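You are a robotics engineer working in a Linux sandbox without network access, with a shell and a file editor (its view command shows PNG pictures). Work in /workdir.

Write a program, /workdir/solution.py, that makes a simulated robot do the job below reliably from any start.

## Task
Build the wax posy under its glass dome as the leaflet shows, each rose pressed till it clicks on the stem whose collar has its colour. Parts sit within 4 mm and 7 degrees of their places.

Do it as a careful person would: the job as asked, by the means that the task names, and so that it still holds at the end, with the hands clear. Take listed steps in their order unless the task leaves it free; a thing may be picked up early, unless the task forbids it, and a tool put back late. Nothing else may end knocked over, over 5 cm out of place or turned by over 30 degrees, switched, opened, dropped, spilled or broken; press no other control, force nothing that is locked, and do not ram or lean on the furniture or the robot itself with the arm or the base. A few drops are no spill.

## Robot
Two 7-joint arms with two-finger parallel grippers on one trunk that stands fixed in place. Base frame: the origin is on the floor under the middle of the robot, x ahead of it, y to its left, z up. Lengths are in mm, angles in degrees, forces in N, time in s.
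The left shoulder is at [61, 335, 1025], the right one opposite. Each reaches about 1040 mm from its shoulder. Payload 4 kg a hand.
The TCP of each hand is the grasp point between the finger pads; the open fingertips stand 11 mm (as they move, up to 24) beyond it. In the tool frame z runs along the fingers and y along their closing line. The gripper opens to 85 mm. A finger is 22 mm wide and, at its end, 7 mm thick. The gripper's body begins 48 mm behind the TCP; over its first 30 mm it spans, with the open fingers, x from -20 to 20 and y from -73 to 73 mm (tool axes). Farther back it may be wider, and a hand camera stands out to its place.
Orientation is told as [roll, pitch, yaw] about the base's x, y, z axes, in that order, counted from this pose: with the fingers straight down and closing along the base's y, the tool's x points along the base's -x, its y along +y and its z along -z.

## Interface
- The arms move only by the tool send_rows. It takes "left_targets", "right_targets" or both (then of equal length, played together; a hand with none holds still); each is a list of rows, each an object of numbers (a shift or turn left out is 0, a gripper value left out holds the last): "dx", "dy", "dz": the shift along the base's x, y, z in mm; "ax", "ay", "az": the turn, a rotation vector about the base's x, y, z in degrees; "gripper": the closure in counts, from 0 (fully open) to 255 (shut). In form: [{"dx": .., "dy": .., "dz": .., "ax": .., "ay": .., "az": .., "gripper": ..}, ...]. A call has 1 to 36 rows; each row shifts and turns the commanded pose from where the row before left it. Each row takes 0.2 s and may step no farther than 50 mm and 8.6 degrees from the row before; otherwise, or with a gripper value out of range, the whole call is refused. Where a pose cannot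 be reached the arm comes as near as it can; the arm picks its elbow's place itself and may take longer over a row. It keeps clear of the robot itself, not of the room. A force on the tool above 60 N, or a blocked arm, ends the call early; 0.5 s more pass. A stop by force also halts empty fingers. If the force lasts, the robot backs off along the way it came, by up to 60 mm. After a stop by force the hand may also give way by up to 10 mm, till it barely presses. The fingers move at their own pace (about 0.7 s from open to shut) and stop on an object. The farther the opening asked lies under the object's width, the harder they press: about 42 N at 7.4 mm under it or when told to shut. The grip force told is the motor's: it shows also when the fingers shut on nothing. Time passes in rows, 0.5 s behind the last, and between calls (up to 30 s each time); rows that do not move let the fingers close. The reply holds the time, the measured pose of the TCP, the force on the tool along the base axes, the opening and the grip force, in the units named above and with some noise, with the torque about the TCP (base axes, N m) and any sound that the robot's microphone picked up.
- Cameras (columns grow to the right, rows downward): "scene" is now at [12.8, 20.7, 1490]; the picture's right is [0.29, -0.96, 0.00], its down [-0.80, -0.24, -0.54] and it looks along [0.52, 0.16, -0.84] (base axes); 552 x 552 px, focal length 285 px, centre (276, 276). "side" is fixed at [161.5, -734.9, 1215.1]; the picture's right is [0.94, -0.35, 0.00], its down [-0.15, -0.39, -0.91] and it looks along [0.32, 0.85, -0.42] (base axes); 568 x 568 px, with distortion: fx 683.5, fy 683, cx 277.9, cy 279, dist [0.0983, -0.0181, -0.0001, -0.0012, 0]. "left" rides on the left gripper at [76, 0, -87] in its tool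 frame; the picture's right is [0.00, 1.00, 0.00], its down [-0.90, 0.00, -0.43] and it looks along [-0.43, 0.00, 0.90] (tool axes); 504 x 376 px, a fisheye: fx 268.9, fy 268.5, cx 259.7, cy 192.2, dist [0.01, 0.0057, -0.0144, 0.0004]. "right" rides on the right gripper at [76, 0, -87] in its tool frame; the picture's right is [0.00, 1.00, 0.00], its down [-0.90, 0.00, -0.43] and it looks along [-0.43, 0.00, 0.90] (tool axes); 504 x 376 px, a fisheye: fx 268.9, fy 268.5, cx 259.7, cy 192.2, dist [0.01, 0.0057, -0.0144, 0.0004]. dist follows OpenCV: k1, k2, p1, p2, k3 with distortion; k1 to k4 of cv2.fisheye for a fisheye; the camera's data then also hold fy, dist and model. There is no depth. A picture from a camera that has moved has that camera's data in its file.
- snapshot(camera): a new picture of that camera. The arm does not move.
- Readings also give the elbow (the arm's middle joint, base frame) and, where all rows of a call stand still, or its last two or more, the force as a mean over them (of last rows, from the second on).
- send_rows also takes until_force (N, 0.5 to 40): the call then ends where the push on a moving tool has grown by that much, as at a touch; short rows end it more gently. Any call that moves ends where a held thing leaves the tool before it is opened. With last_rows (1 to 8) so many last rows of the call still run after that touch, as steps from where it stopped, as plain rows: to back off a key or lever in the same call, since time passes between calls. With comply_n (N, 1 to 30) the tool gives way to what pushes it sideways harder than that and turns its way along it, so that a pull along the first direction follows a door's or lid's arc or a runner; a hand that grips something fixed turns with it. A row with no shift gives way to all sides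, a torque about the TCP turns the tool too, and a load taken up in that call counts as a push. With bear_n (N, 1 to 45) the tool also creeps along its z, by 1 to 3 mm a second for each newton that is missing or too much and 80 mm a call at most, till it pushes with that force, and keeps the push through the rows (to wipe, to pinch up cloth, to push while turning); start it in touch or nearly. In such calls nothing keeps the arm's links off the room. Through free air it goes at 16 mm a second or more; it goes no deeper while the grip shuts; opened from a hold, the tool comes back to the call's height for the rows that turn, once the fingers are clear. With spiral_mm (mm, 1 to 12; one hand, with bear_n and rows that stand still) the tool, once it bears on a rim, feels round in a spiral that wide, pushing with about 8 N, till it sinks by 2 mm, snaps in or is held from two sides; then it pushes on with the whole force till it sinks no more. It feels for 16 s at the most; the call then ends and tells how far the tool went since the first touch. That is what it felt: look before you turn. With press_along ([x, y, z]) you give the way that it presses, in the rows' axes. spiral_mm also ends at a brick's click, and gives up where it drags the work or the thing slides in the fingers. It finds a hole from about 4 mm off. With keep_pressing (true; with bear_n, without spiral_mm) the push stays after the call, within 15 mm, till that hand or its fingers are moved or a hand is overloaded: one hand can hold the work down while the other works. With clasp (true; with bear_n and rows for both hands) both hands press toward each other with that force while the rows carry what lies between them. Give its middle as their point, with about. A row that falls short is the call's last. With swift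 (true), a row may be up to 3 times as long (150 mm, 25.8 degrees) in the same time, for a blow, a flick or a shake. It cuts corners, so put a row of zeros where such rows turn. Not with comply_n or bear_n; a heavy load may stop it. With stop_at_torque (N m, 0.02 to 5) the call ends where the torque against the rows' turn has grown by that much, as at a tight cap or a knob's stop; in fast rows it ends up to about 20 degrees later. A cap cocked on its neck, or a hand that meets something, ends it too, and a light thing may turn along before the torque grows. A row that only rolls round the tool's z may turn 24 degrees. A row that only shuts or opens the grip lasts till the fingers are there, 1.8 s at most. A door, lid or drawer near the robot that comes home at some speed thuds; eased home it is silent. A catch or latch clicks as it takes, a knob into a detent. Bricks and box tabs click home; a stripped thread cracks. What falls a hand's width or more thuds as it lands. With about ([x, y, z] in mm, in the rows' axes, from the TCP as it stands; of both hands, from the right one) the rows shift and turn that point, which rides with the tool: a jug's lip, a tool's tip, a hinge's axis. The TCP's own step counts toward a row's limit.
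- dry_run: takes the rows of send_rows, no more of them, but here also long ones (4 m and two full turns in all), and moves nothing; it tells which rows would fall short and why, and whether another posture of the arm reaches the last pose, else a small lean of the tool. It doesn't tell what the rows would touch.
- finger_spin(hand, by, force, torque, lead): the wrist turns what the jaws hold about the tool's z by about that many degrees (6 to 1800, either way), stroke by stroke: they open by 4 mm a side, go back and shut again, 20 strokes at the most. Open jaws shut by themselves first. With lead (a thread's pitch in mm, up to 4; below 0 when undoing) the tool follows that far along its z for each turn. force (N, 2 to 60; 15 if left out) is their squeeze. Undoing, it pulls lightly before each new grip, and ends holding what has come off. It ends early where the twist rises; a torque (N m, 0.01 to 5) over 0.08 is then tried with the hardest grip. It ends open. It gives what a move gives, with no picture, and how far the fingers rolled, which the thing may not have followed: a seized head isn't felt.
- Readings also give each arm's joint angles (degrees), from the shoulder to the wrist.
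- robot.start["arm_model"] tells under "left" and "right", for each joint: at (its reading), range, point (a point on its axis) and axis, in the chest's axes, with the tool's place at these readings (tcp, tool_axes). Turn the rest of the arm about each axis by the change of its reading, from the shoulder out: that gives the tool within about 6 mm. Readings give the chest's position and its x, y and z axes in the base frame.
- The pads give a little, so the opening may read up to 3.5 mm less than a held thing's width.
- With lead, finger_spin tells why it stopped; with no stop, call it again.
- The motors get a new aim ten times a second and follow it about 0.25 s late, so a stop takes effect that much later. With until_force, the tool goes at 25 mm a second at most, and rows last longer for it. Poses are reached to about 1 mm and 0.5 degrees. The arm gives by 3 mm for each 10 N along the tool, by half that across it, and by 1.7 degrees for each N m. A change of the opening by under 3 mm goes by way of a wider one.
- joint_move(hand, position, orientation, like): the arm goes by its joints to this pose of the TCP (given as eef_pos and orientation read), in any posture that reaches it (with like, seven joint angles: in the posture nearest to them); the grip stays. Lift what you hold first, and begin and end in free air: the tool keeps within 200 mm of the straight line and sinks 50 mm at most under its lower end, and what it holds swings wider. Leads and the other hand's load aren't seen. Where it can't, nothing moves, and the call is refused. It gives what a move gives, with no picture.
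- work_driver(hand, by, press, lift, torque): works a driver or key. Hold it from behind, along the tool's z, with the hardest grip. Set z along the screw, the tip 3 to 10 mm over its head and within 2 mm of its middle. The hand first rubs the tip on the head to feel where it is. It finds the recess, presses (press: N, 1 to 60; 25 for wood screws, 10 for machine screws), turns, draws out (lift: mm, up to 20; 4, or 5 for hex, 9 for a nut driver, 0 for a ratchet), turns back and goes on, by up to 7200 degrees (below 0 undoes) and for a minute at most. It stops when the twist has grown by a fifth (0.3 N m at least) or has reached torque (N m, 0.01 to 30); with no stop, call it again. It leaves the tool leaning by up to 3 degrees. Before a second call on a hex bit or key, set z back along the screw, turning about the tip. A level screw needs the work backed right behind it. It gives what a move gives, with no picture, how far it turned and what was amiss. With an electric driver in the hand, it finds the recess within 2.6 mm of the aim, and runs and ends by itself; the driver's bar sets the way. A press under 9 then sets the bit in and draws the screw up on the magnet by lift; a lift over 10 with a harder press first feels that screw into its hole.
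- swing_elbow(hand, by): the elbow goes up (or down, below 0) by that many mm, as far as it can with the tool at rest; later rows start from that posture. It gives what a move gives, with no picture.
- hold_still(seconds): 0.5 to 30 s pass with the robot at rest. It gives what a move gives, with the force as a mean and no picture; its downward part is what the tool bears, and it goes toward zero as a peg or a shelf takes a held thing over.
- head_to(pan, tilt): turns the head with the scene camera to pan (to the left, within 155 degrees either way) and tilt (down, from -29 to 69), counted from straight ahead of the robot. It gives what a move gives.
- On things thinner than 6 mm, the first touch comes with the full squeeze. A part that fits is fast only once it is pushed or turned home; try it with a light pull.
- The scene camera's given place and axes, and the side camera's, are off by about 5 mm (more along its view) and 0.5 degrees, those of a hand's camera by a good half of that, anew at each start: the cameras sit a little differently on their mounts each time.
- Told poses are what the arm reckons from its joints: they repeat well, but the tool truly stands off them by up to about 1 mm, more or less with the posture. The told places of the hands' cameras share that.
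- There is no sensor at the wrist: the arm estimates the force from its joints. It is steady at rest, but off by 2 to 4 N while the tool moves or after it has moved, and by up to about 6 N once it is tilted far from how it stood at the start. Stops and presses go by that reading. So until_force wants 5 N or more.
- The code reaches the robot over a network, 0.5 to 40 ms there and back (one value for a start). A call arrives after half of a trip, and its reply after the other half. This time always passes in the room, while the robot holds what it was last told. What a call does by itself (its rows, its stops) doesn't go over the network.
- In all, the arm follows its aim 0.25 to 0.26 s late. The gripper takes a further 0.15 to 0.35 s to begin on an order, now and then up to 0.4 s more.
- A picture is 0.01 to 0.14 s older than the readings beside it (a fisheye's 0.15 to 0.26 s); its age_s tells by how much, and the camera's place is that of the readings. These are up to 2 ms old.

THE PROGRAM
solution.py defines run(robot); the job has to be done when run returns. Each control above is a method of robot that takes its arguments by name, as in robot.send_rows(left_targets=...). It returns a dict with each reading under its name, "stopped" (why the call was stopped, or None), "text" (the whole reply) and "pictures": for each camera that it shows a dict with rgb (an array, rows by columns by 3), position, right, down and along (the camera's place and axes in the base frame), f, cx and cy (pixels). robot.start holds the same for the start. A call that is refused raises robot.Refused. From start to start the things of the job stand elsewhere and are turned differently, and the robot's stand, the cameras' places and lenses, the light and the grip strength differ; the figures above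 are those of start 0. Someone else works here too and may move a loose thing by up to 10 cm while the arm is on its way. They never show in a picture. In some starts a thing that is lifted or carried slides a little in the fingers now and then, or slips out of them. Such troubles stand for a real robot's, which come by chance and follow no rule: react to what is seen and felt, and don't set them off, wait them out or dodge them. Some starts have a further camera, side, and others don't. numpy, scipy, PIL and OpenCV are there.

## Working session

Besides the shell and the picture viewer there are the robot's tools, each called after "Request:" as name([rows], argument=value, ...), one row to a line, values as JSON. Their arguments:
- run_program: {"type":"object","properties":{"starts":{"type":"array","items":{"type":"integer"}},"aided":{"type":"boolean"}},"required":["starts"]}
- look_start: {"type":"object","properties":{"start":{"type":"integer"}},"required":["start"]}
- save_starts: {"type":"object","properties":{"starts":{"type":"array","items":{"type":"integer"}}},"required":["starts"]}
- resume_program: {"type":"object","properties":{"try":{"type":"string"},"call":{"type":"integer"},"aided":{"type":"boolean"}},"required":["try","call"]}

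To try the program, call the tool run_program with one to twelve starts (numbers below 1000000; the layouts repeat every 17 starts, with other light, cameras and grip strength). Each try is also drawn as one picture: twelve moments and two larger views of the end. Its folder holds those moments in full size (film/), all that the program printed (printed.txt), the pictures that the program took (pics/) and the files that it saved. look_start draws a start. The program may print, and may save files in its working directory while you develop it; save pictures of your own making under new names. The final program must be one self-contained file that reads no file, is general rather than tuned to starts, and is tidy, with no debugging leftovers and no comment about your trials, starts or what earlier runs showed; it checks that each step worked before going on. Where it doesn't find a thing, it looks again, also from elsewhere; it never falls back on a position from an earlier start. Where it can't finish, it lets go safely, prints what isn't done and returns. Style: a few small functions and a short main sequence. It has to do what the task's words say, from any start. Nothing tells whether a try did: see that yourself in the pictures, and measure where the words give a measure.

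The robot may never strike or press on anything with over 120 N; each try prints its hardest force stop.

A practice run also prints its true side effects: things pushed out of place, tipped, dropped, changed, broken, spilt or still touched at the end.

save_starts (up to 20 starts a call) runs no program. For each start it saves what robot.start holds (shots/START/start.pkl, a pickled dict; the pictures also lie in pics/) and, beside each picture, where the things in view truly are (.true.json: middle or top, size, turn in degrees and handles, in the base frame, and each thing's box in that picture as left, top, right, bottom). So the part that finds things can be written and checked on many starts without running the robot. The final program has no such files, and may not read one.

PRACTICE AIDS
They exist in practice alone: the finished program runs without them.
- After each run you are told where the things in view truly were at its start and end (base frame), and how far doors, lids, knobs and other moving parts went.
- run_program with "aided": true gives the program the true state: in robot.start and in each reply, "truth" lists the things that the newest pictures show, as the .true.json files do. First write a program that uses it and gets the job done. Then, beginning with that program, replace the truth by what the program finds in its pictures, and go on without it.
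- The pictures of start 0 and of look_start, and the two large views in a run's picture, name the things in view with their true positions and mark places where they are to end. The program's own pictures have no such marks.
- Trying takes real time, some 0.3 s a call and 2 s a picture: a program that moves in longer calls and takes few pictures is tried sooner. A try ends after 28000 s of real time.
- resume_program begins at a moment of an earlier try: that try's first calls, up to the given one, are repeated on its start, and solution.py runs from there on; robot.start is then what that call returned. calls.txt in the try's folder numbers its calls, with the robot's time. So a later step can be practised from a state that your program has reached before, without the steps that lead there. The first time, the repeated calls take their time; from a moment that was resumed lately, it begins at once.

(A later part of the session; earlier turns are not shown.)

```bash
cd /workdir; sed -n '121,400p' truth.txt | cut -c1-110
```

```text
    glass dome [494.0, 271.0, 831.0] [117.0, 117.0, 183.0] -96.0 0 [740.0, 923.0]
    green stem holder [343.0, 327.0, 756.0] [92.0, 92.0, 32.0] 86.0 0 [740.0, 772.0]
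    leaflet [634.0, 70.0, 888.0] [420.0, 115.0, 296.0] -90.0 0 [740.0, 1036.0]
    long stem [449.0, -74.0, 784.0] [10.0, 10.0, 68.0] -90.0 0 [750.0, 818.0]
    medium stem [449.0, -114.0, 777.0] [10.0, 10.0, 55.0] -90.0 0 [750.0, 805.0]
    pink wax rose [429.0, -220.0, 757.0] [39.0, 38.0, 34.0] 0.0 0 [740.0, 774.0]
    red wax rose [338.0, 21.0, 757.0] [39.0, 38.0, 34.0] -9.0 0 [740.0, 774.0]
    short stem [449.0, -34.0, 771.0] [10.0, 10.0, 42.0] -90.0 0 [750.0, 792.0]
    stem rest [449.0, -94.0, 752.0] [160.0, 40.0, 24.0] -90.0 0 [740.0, 764.0]
    tall stem [449.0, -154.0, 798.0] [10.0, 10.0, 97.0] -90.0 0 [750.0, 847.0]
    walnut base [450.0, 100.0, 753.0] [144.0, 144.0, 27.0] -90.0 0 [740.0, 767.0]
    wax leaf [289.0, 96.0, 743.0] [23.0, 19.0, 48.0] 116.0 73 [726.0, 759.0]
    wax leaf [514.0, -75.0, 755.0] [23.0, 19.0, 48.0] 12.0 81 [737.0, 774.0]
    wax leaf [591.0, -215.0, 743.0] [23.0, 19.0, 48.0] 114.0 73 [726.0, 759.0]
    white wax rose [312.0, -196.0, 757.0] [39.0, 38.0, 34.0] -42.0 0 [740.0, 774.0]
    yellow wax rose [270.0, -1.0, 757.0] [39.0, 38.0, 34.0] -105.0 0 [740.0, 774.0]
== start 8 [533.6, 102.9, 979.5] [483.4, -438.1, 1000.0] [0.0, 0.0, 0.0] [0.0, 0.0, 0.1] [2.3, 53.3] [-0.1, 0.
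    glass dome [504.0, 286.0, 831.0] [117.0, 117.0, 183.0] -94.0 0 [740.0, 923.0]
    green stem holder [361.0, 39.0, 756.0] [92.0, 92.0, 32.0] -2.0 0 [740.0, 772.0]
    leaf rest [575.0, -135.0, 751.0] [140.0, 40.0, 21.0] -90.0 0 [740.0, 761.0]
    leaflet [686.0, 35.0, 888.0] [420.0, 115.0, 296.0] -90.0 0 [740.0, 1036.0]
    long stem [514.0, -126.0, 784.0] [10.0, 10.0, 68.0] -88.0 0 [750.0, 818.0]
    medium stem [516.0, -166.0, 777.0] [10.0, 10.0, 55.0] -88.0 0 [750.0, 805.0]
    pink wax rose [539.0, -274.0, 757.0] [39.0, 38.0, 34.0] -163.0 0 [740.0, 774.0]
    red wax rose [325.0, -203.0, 757.0] [39.0, 38.0, 34.0] 9.0 0 [740.0, 774.0]
    short stem [512.0, -86.0, 771.0] [10.0, 10.0, 42.0] -88.0 0 [750.0, 792.0]
    tall stem [517.0, -206.0, 798.0] [10.0, 10.0, 97.0] -88.0 0 [750.0, 847.0]
    walnut base [500.0, 50.0, 753.0] [144.0, 144.0, 27.0] -90.0 0 [740.0, 767.0]
    wax leaf [436.0, -56.0, 743.0] [23.0, 19.0, 48.0] 92.0 73 [726.0, 759.0]
    wax leaf [450.0, -256.0, 743.0] [23.0, 19.0, 48.0] 53.0 73 [726.0, 759.0]
    wax leaf [618.0, -95.0, 752.0] [23.0, 19.0, 48.0] 35.0 88 [736.0, 768.0]
    white wax rose [337.0, -109.0, 757.0] [39.0, 38.0, 34.0] 139.0 0 [740.0, 774.0]
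    yellow wax rose [409.0, -252.0, 757.0] [39.0, 38.0, 34.0] 108.0 0 [740.0, 774.0]
== start 9 [431.0, 160.7, 1089.5] [531.7, -304.9, 985.0] [0.1, 0.0, 0.1] [0.0, 0.0, 0.0] [-4.3, 65.0] [0.0, 0.
    glass dome [558.0, 248.0, 831.0] [117.0, 117.0, 183.0] 105.0 0 [740.0, 923.0]
    green stem holder [400.0, 186.0, 756.0] [92.0, 92.0, 32.0] 69.0 0 [740.0, 772.0]
    leaf rest [625.0, -135.0, 751.0] [140.0, 40.0, 21.0] -90.0 0 [740.0, 761.0]
    long stem [563.0, -116.0, 784.0] [10.0, 10.0, 68.0] -88.0 0 [750.0, 818.0]
    medium stem [565.0, -156.0, 777.0] [10.0, 10.0, 55.0] -88.0 0 [750.0, 805.0]
    pink wax rose [390.0, -43.0, 757.0] [39.0, 38.0, 34.0] 89.0 0 [740.0, 774.0]
    red wax rose [454.0, -241.0, 757.0] [39.0, 38.0, 34.0] 2.0 0 [740.0, 774.0]
    rose rest [450.0, -140.0, 749.0] [110.0, 110.0, 18.0] -90.0 0 [740.0, 758.0]
    short stem [562.0, -76.0, 771.0] [10.0, 10.0, 42.0] -88.0 0 [750.0, 792.0]
    stem rest [564.0, -136.0, 752.0] [160.0, 40.0, 24.0] -88.0 0 [740.0, 764.0]
    tall stem [566.0, -196.0, 798.0] [10.0, 10.0, 97.0] -88.0 0 [750.0, 847.0]
    wax leaf [623.0, -220.0, 747.0] [23.0, 19.0, 48.0] 17.0 60 [727.0, 768.0]
    wax leaf [651.0, -100.0, 748.0] [23.0, 19.0, 48.0] -28.0 85 [736.0, 759.0]
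    wax leaf [657.0, -46.0, 743.0] [23.0, 19.0, 48.0] -65.0 73 [726.0, 759.0]
    white wax rose [490.0, -68.0, 754.0] [39.0, 38.0, 34.0] 39.0 57 [722.0, 786.0]
    yellow wax rose [551.0, -274.0, 757.0] [39.0, 38.0, 34.0] 39.0 0 [740.0, 774.0]
== start 10 [448.3, 99.5, 1067.2] [473.6, -266.7, 1080.8] [-0.1, 0.2, 0.1] [0.0, 0.0, 0.0] [3.4, 54.0] [0.2, 0
    glass dome [613.0, 248.0, 831.0] [117.0, 117.0, 183.0] 23.0 0 [740.0, 923.0]
    green stem holder [429.0, 107.0, 756.0] [92.0, 92.0, 32.0] 166.0 0 [740.0, 772.0]
    long stem [610.0, -125.0, 784.0] [10.0, 10.0, 68.0] -90.0 0 [750.0, 818.0]
    medium stem [610.0, -165.0, 777.0] [10.0, 10.0, 55.0] -90.0 0 [750.0, 805.0]
    pink wax rose [443.0, -128.0, 767.0] [39.0, 38.0, 34.0] 166.0 0 [750.0, 784.0]
    red wax rose [436.0, -232.0, 757.0] [39.0, 38.0, 34.0] 68.0 0 [740.0, 774.0]
    rose rest [495.0, -136.0, 749.0] [110.0, 110.0, 18.0] -91.0 0 [740.0, 758.0]
    short stem [610.0, -85.0, 771.0] [10.0, 10.0, 42.0] -90.0 0 [750.0, 792.0]
    stem rest [610.0, -145.0, 752.0] [160.0, 40.0, 24.0] -90.0 0 [740.0, 764.0]
    tall stem [610.0, -205.0, 798.0] [10.0, 10.0, 97.0] -90.0 0 [750.0, 847.0]
    walnut base [600.0, 50.0, 753.0] [144.0, 144.0, 27.0] -90.0 0 [740.0, 767.0]
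    wax leaf [704.0, -230.0, 743.0] [23.0, 19.0, 48.0] 97.0 73 [726.0, 759.0]
    wax leaf [707.0, -265.0, 743.0] [23.0, 19.0, 48.0] -81.0 73 [726.0, 759.0]
    wax leaf [806.0, -267.0, 743.0] [23.0, 19.0, 48.0] -154.0 73 [726.0, 759.0]
    white wax rose [507.0, -247.0, 757.0] [39.0, 38.0, 34.0] 11.0 0 [740.0, 774.0]
    yellow wax rose [445.0, 9.0, 757.0] [39.0, 38.0, 34.0] -135.0 0 [740.0, 774.0]
== start 11 [457.5, 47.5, 1013.2] [521.5, -348.3, 993.9] [0.0, 0.0, 0.1] [0.1, 0.0, 0.0] [-16.9, 63.8] [0.2, 0
    glass dome [598.0, 110.0, 831.0] [117.0, 117.0, 183.0] 89.0 0 [740.0, 923.0]
    green stem holder [426.0, 131.0, 756.0] [92.0, 92.0, 32.0] -89.0 0 [740.0, 772.0]
    leaf rest [625.0, -235.0, 751.0] [140.0, 40.0, 21.0] -90.0 0 [740.0, 761.0]
    long stem [544.0, -215.0, 784.0] [10.0, 10.0, 68.0] -84.0 0 [750.0, 818.0]
    medium stem [548.0, -255.0, 777.0] [10.0, 10.0, 55.0] -84.0 0 [750.0, 805.0]
    pink wax rose [455.0, -250.0, 767.0] [39.0, 38.0, 34.0] -76.0 0 [750.0, 784.0]
    red wax rose [395.0, -111.0, 757.0] [39.0, 38.0, 34.0] 159.0 0 [740.0, 774.0]
    rose rest [429.0, -242.0, 749.0] [110.0, 110.0, 18.0] -88.0 0 [740.0, 758.0]
    short stem [539.0, -176.0, 771.0] [10.0, 10.0, 42.0] -84.0 0 [750.0, 792.0]
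    stem rest [546.0, -235.0, 752.0] [160.0, 40.0, 24.0] -84.0 0 [740.0, 764.0]
    tall stem [553.0, -295.0, 798.0] [10.0, 10.0, 97.0] -84.0 0 [750.0, 847.0]
    wax leaf [416.0, -66.0, 743.0] [23.0, 19.0, 48.0] 124.0 73 [726.0, 759.0]
    wax leaf [440.0, -370.0, 743.0] [23.0, 19.0, 48.0] -136.0 73 [726.0, 759.0]
    wax leaf [508.0, -367.0, 743.0] [23.0, 19.0, 48.0] -105.0 73 [726.0, 759.0]
    white wax rose [472.0, -174.0, 757.0] [39.0, 38.0, 34.0] -48.0 0 [740.0, 774.0]
    yellow wax rose [396.0, 39.0, 757.0] [39.0, 38.0, 34.0] -102.0 0 [740.0, 774.0]
== start 12 [535.9, 325.3, 980.7] [513.7, -178.2, 987.4] [0.0, 0.0, 0.0] [0.0, 0.0, 0.0] [11.7, 58.7] [-0.1, -
    glass dome [473.0, 384.0, 831.0] [117.0, 117.0, 183.0] -143.0 0 [740.0, 923.0]
    green stem holder [343.0, 192.0, 756.0] [92.0, 92.0, 32.0] -85.0 0 [740.0, 772.0]
    leaf rest [525.0, -135.0, 751.0] [140.0, 40.0, 21.0] -90.0 0 [740.0, 761.0]
    long stem [460.0, -125.0, 784.0] [10.0, 10.0, 68.0] -90.0 0 [750.0, 818.0]
    medium stem [460.0, -165.0, 777.0] [10.0, 10.0, 55.0] -90.0 0 [750.0, 805.0]
    pink wax rose [351.0, -246.0, 757.0] [39.0, 38.0, 34.0] -122.0 0 [740.0, 774.0]
    red wax rose [374.0, -62.0, 757.0] [39.0, 38.0, 34.0] 85.0 0 [740.0, 774.0]
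    rose rest [359.0, -139.0, 749.0] [110.0, 110.0, 18.0] -84.0 0 [740.0, 758.0]
    short stem [460.0, -85.0, 771.0] [10.0, 10.0, 42.0] -90.0 0 [750.0, 792.0]
    stem rest [460.0, -145.0, 752.0] [160.0, 40.0, 24.0] -90.0 0 [740.0, 764.0]
    tall stem [460.0, -205.0, 798.0] [10.0, 10.0, 97.0] -90.0 0 [750.0, 847.0]
    wax leaf [415.0, 175.0, 743.0] [23.0, 19.0, 48.0] 115.0 73 [726.0, 759.0]
    wax leaf [486.0, 184.0, 743.0] [23.0, 19.0, 48.0] -20.0 73 [726.0, 759.0]
    wax leaf [633.0, -220.0, 743.0] [23.0, 19.0, 48.0] 1.0 73 [726.0, 759.0]
    white wax rose [312.0, 68.0, 757.0] [39.0, 38.0, 34.0] -93.0 0 [740.0, 774.0]
    yellow wax rose [285.0, -120.0, 755.0] [39.0, 38.0, 34.0] 161.0 62 [726.0, 783.0]
== start 13 [528.2, 127.1, 1024.1] [502.7, -205.8, 1045.2] [0.0, 0.0, 0.0] [0.0, 0.0, 0.0] [6.6, 60.6] [-0.0, 
    glass dome [459.0, 285.0, 831.0] [117.0, 117.0, 183.0] -99.0 0 [740.0, 923.0]
    green stem holder [297.0, 162.0, 756.0] [92.0, 92.0, 32.0] 55.0 0 [740.0, 772.0]
    leaf rest [530.0, -194.0, 751.0] [140.0, 40.0, 21.0] -89.0 0 [740.0, 761.0]
    leaflet [635.0, -22.0, 888.0] [420.0, 115.0, 296.0] -92.0 0 [740.0, 1036.0]
    long stem [458.0, -166.0, 784.0] [10.0, 10.0, 68.0] -95.0 0 [750.0, 818.0]
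    medium stem [455.0, -206.0, 777.0] [10.0, 10.0, 55.0] -95.0 0 [750.0, 805.0]
    pink wax rose [305.0, -112.0, 757.0] [39.0, 38.0, 34.0] -88.0 0 [740.0, 774.0]
    red wax rose [341.0, -297.0, 757.0] [39.0, 38.0, 34.0] 114.0 0 [740.0, 774.0]
    short stem [461.0, -126.0, 771.0] [10.0, 10.0, 42.0] -95.0 0 [750.0, 792.0]
    stem rest [457.0, -186.0, 752.0] [160.0, 40.0, 24.0] -95.0 0 [740.0, 764.0]
    tall stem [452.0, -246.0, 798.0] [10.0, 10.0, 97.0] -95.0 0 [750.0, 847.0]
    wax leaf [302.0, 69.0, 743.0] [23.0, 19.0, 48.0] 68.0 73 [726.0, 759.0]
    wax leaf [416.0, -323.0, 743.0] [23.0, 19.0, 48.0] -87.0 73 [726.0, 759.0]
    wax leaf [515.0, -128.0, 748.0] [23.0, 19.0, 48.0] 86.0 84 [736.0, 760.0]
    white wax rose [313.0, -35.0, 757.0] [39.0, 38.0, 34.0] 49.0 0 [740.0, 774.0]
    yellow wax rose [275.0, -206.0, 757.0] [39.0, 38.0, 34.0] -19.0 0 [740.0, 774.0]
== start 14 [426.5, 172.8, 1086.0] [472.8, -268.2, 1045.2] [0.0, 0.0, 0.1] [0.0, -0.1, 0.0] [5.7, 54.6] [0.2, 
    glass dome [585.0, 293.0, 831.0] [117.0, 117.0, 183.0] 98.0 0 [740.0, 923.0]
    green stem holder [441.0, 55.0, 756.0] [92.0, 92.0, 32.0] 170.0 0 [740.0, 772.0]
    leaf rest [675.0, -185.0, 751.0] [140.0, 40.0, 21.0] -90.0 0 [740.0, 761.0]
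    long stem [594.0, -160.0, 784.0] [10.0, 10.0, 68.0] -98.0 0 [750.0, 818.0]
    medium stem [588.0, -200.0, 777.0] [10.0, 10.0, 55.0] -98.0 0 [750.0, 805.0]
    pink wax rose [431.0, -223.0, 767.0] [39.0, 38.0, 34.0] 12.0 0 [750.0, 784.0]
    red wax rose [507.0, -288.0, 757.0] [39.0, 38.0, 34.0] 111.0 0 [740.0, 774.0]
    rose rest [481.0, -186.0, 749.0] [110.0, 110.0, 18.0] -93.0 0 [740.0, 758.0]
    short stem [600.0, -121.0, 771.0] [10.0, 10.0, 42.0] -98.0 0 [750.0, 792.0]
    stem rest [591.0, -180.0, 752.0] [160.0, 40.0, 24.0] -98.0 0 [740.0, 764.0]
    tall stem [582.0, -239.0, 798.0] [10.0, 10.0, 97.0] -98.0 0 [750.0, 847.0]
    wax leaf [479.0, -81.0, 743.0] [23.0, 19.0, 48.0] 131.0 73 [726.0, 759.0]
    wax leaf [550.0, 129.0, 743.0] [23.0, 19.0, 48.0] 117.0 73 [726.0, 759.0]
    wax leaf [620.0, 153.0, 743.0] [23.0, 19.0, 48.0] 80.0 73 [726.0, 759.0]
    white wax rose [434.0, -75.0, 757.0] [39.0, 38.0, 34.0] 22.0 0 [740.0, 774.0]
    yellow wax rose [615.0, -317.0, 757.0] [39.0, 38.0, 34.0] -58.0 0 [740.0, 774.0]
== start 15 [464.8, 281.1, 1055.2] [517.4, -165.4, 1012.5] [0.0, 0.0, 0.0] [0.0, 0.0, 0.0] [19.8, 66.5] [-0.0,
    glass dome [480.0, 405.0, 831.0] [117.0, 117.0, 183.0] -30.0 0 [740.0, 923.0]
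    green stem holder [322.0, 308.0, 756.0] [92.0, 92.0, 32.0] -82.0 0 [740.0, 772.0]
    leaf rest [475.0, -85.0, 751.0] [140.0, 40.0, 21.0] -90.0 0 [740.0, 761.0]
    leaflet [573.0, 79.0, 888.0] [420.0, 115.0, 296.0] -90.0 0 [740.0, 1036.0]
    long stem [410.0, -75.0, 784.0] [10.0, 10.0, 68.0] -90.0 0 [750.0, 818.0]
    medium stem [410.0, -115.0, 777.0] [10.0, 10.0, 55.0] -90.0 0 [750.0, 805.0]
    pink wax rose [243.0, -206.0, 757.0] [39.0, 38.0, 34.0] 120.0 0 [740.0, 774.0]
    red wax rose [246.0, 38.0, 757.0] [39.0, 38.0, 34.0] 12.0 0 [740.0, 774.0]
    short stem [410.0, -35.0, 771.0] [10.0, 10.0, 42.0] -90.0 0 [750.0, 792.0]
    stem rest [410.0, -95.0, 752.0] [160.0, 40.0, 24.0] -90.0 0 [740.0, 764.0]
    tall stem [410.0, -155.0, 798.0] [10.0, 10.0, 97.0] -90.0 0 [750.0, 847.0]
    wax leaf [334.0, -229.0, 743.0] [23.0, 19.0, 48.0] -86.0 73 [726.0, 759.0]
    wax leaf [339.0, 228.0, 743.0] [23.0, 19.0, 48.0] -69.0 73 [726.0, 759.0]
    wax leaf [469.0, -184.0, 743.0] [23.0, 19.0, 48.0] 51.0 73 [726.0, 759.0]
    white wax rose [296.0, -139.0, 767.0] [39.0, 38.0, 34.0] 11.0 0 [750.0, 784.0]
    yellow wax rose [258.0, 181.0, 757.0] [39.0, 38.0, 34.0] 107.0 0 [740.0, 774.0]
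== start 16 [513.2, 178.9, 1043.5] [527.3, -268.7, 988.5] [0.0, 0.0, 0.0] [0.0, 0.0, 0.0] [9.8, 62.6] [0.1, 0.
    glass dome [520.0, 343.0, 831.0] [117.0, 117.0, 183.0] -167.0 0 [740.0, 923.0]
    green stem holder [360.0, 304.0, 756.0] [92.0, 92.0, 32.0] -5.0 0 [740.0, 772.0]
    leaf rest [575.0, -135.0, 751.0] [140.0, 40.0, 21.0] -90.0 0 [740.0, 761.0]
    leaflet [685.0, 16.0, 888.0] [420.0, 115.0, 296.0] -92.0 0 [740.0, 1036.0]
    long stem [517.0, -141.0, 784.0] [10.0, 10.0, 68.0] -89.0 0 [750.0, 818.0]
    medium stem [518.0, -181.0, 777.0] [10.0, 10.0, 55.0] -89.0 0 [750.0, 805.0]
    pink wax rose [328.0, -89.0, 755.0] [39.0, 38.0, 34.0] 21.0 59 [726.0, 783.0]
    red wax rose [364.0, -249.0, 757.0] [39.0, 38.0, 34.0] -132.0 0 [740.0, 774.0]
    short stem [516.0, -101.0, 771.0] [10.0, 10.0, 42.0] -89.0 0 [750.0, 792.0]
    stem rest [517.0, -161.0, 752.0] [160.0, 40.0, 24.0] -89.0 0 [740.0, 764.0]
    tall stem [518.0, -221.0, 798.0] [10.0, 10.0, 97.0] -89.0 0 [750.0, 847.0]
    wax leaf [440.0, -277.0, 743.0] [23.0, 19.0, 48.0] -156.0 73 [726.0, 759.0]
    wax leaf [485.0, -257.0, 743.0] [23.0, 19.0, 48.0] -5.0 73 [726.0, 759.0]
    wax leaf [514.0, 203.0, 743.0] [23.0, 19.0, 48.0] 111.0 73 [726.0, 759.0]
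    white wax rose [361.0, 91.0, 757.0] [39.0, 38.0, 34.0] -171.0 0 [740.0, 774.0]
    yellow wax rose [358.0, -29.0, 757.0] [39.0, 38.0, 34.0] 172.0 0 [740.0, 774.0]
```

View /workdir/pics/m_side0.png

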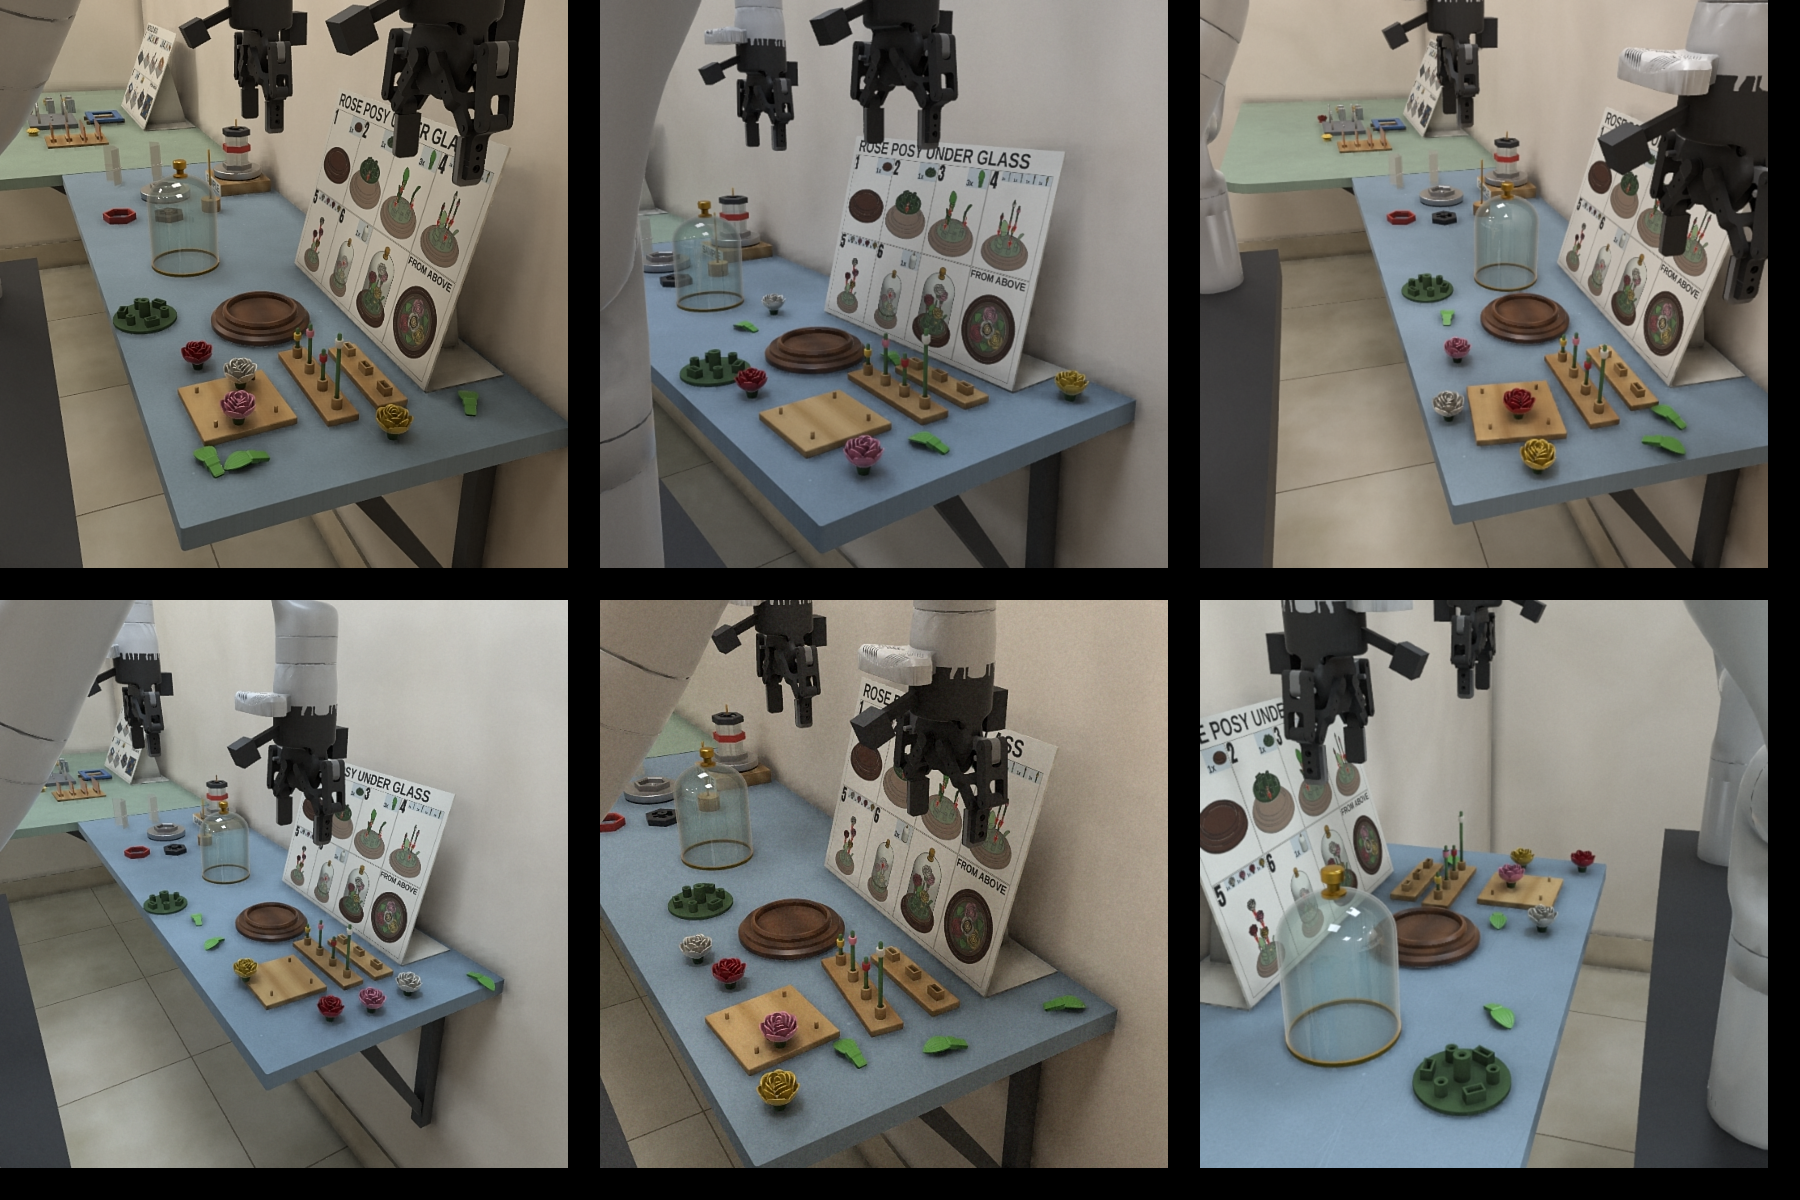

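View /workdir/pics/m_scene0.png

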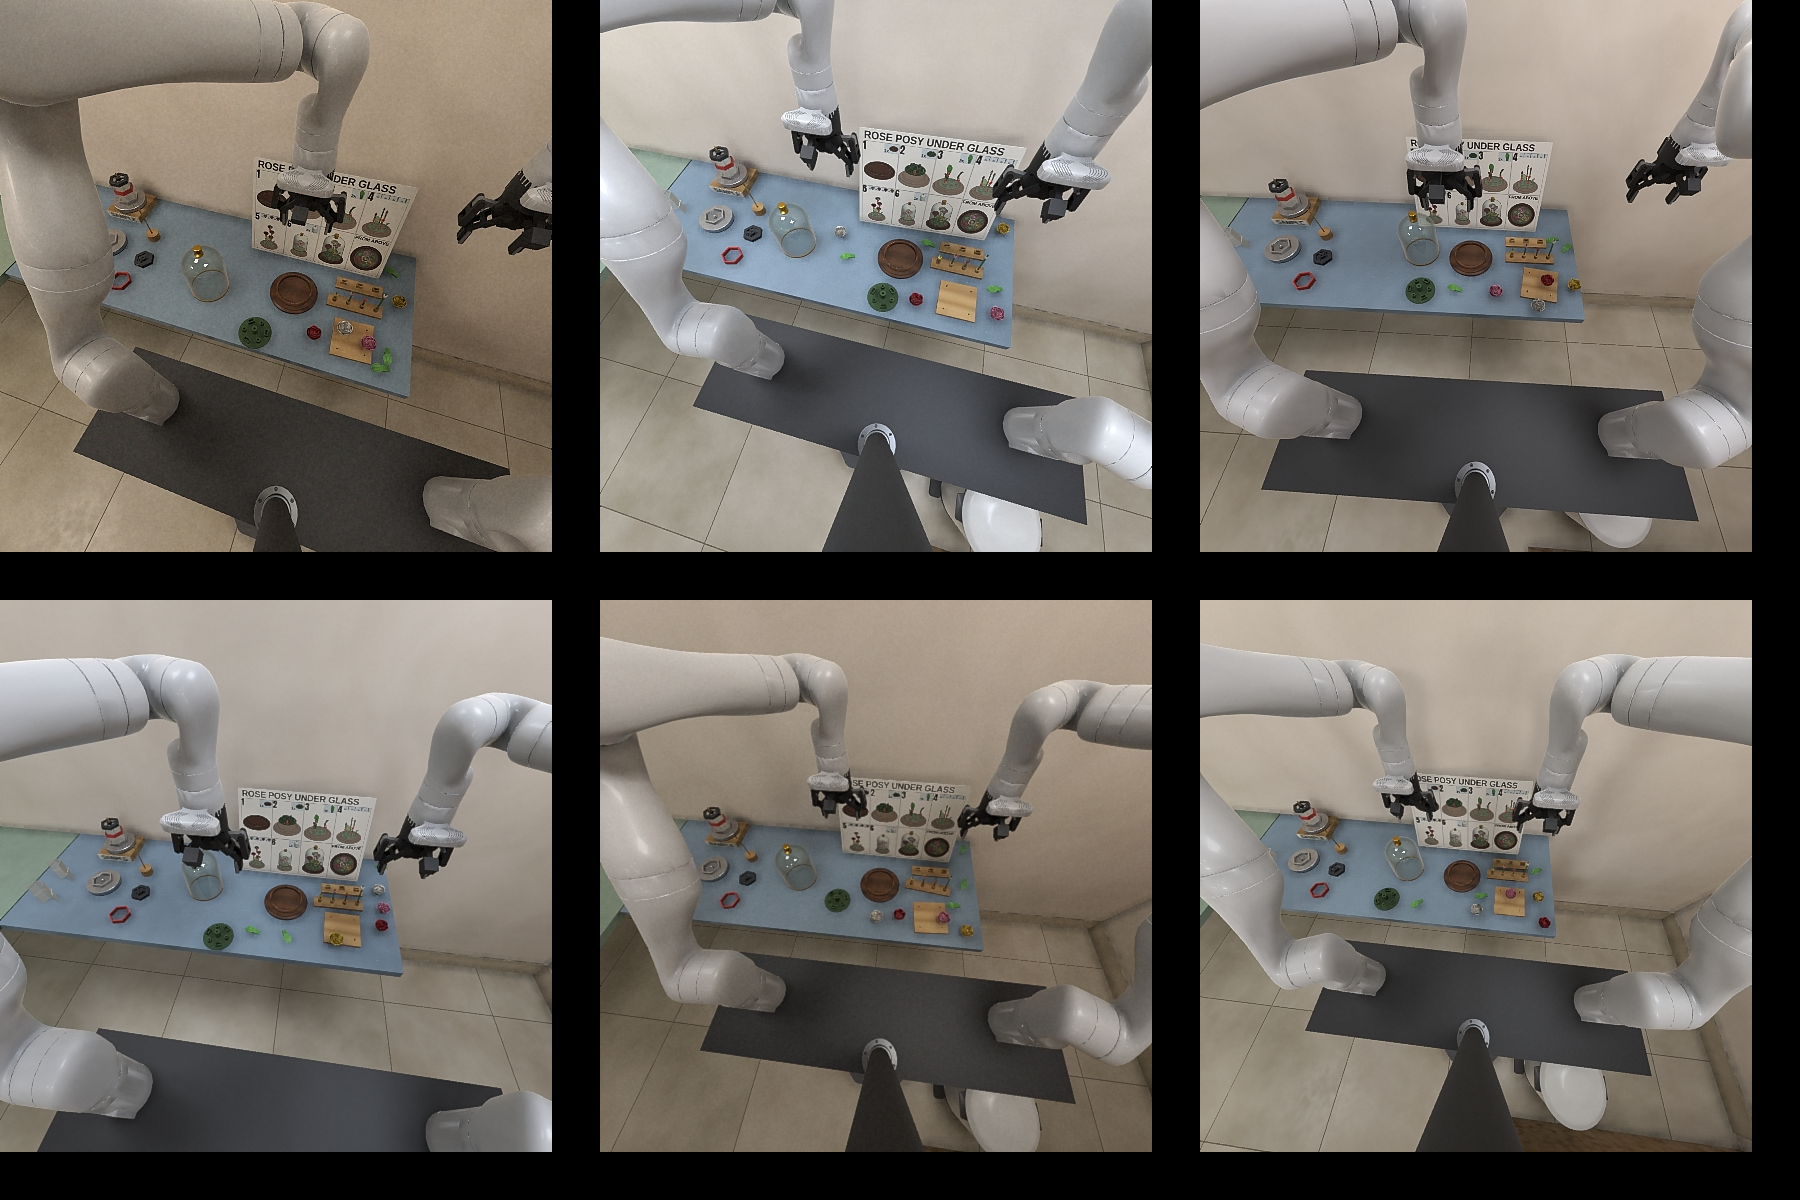

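```bash
cd /workdir; python3 -c "
from PIL import Image
import pickle
for cam in ['side']:
  for g in range(1,3):
    pass
s=pickle.load(open('shots/1/start.pkl','rb'))
Image.fromarray(s['pictures']['side']['rgb']).crop((210,120,480,400)).resize((1350,1400),Image.BICUBIC).save('pics/a.png')
"
```

```text
(no output)
```

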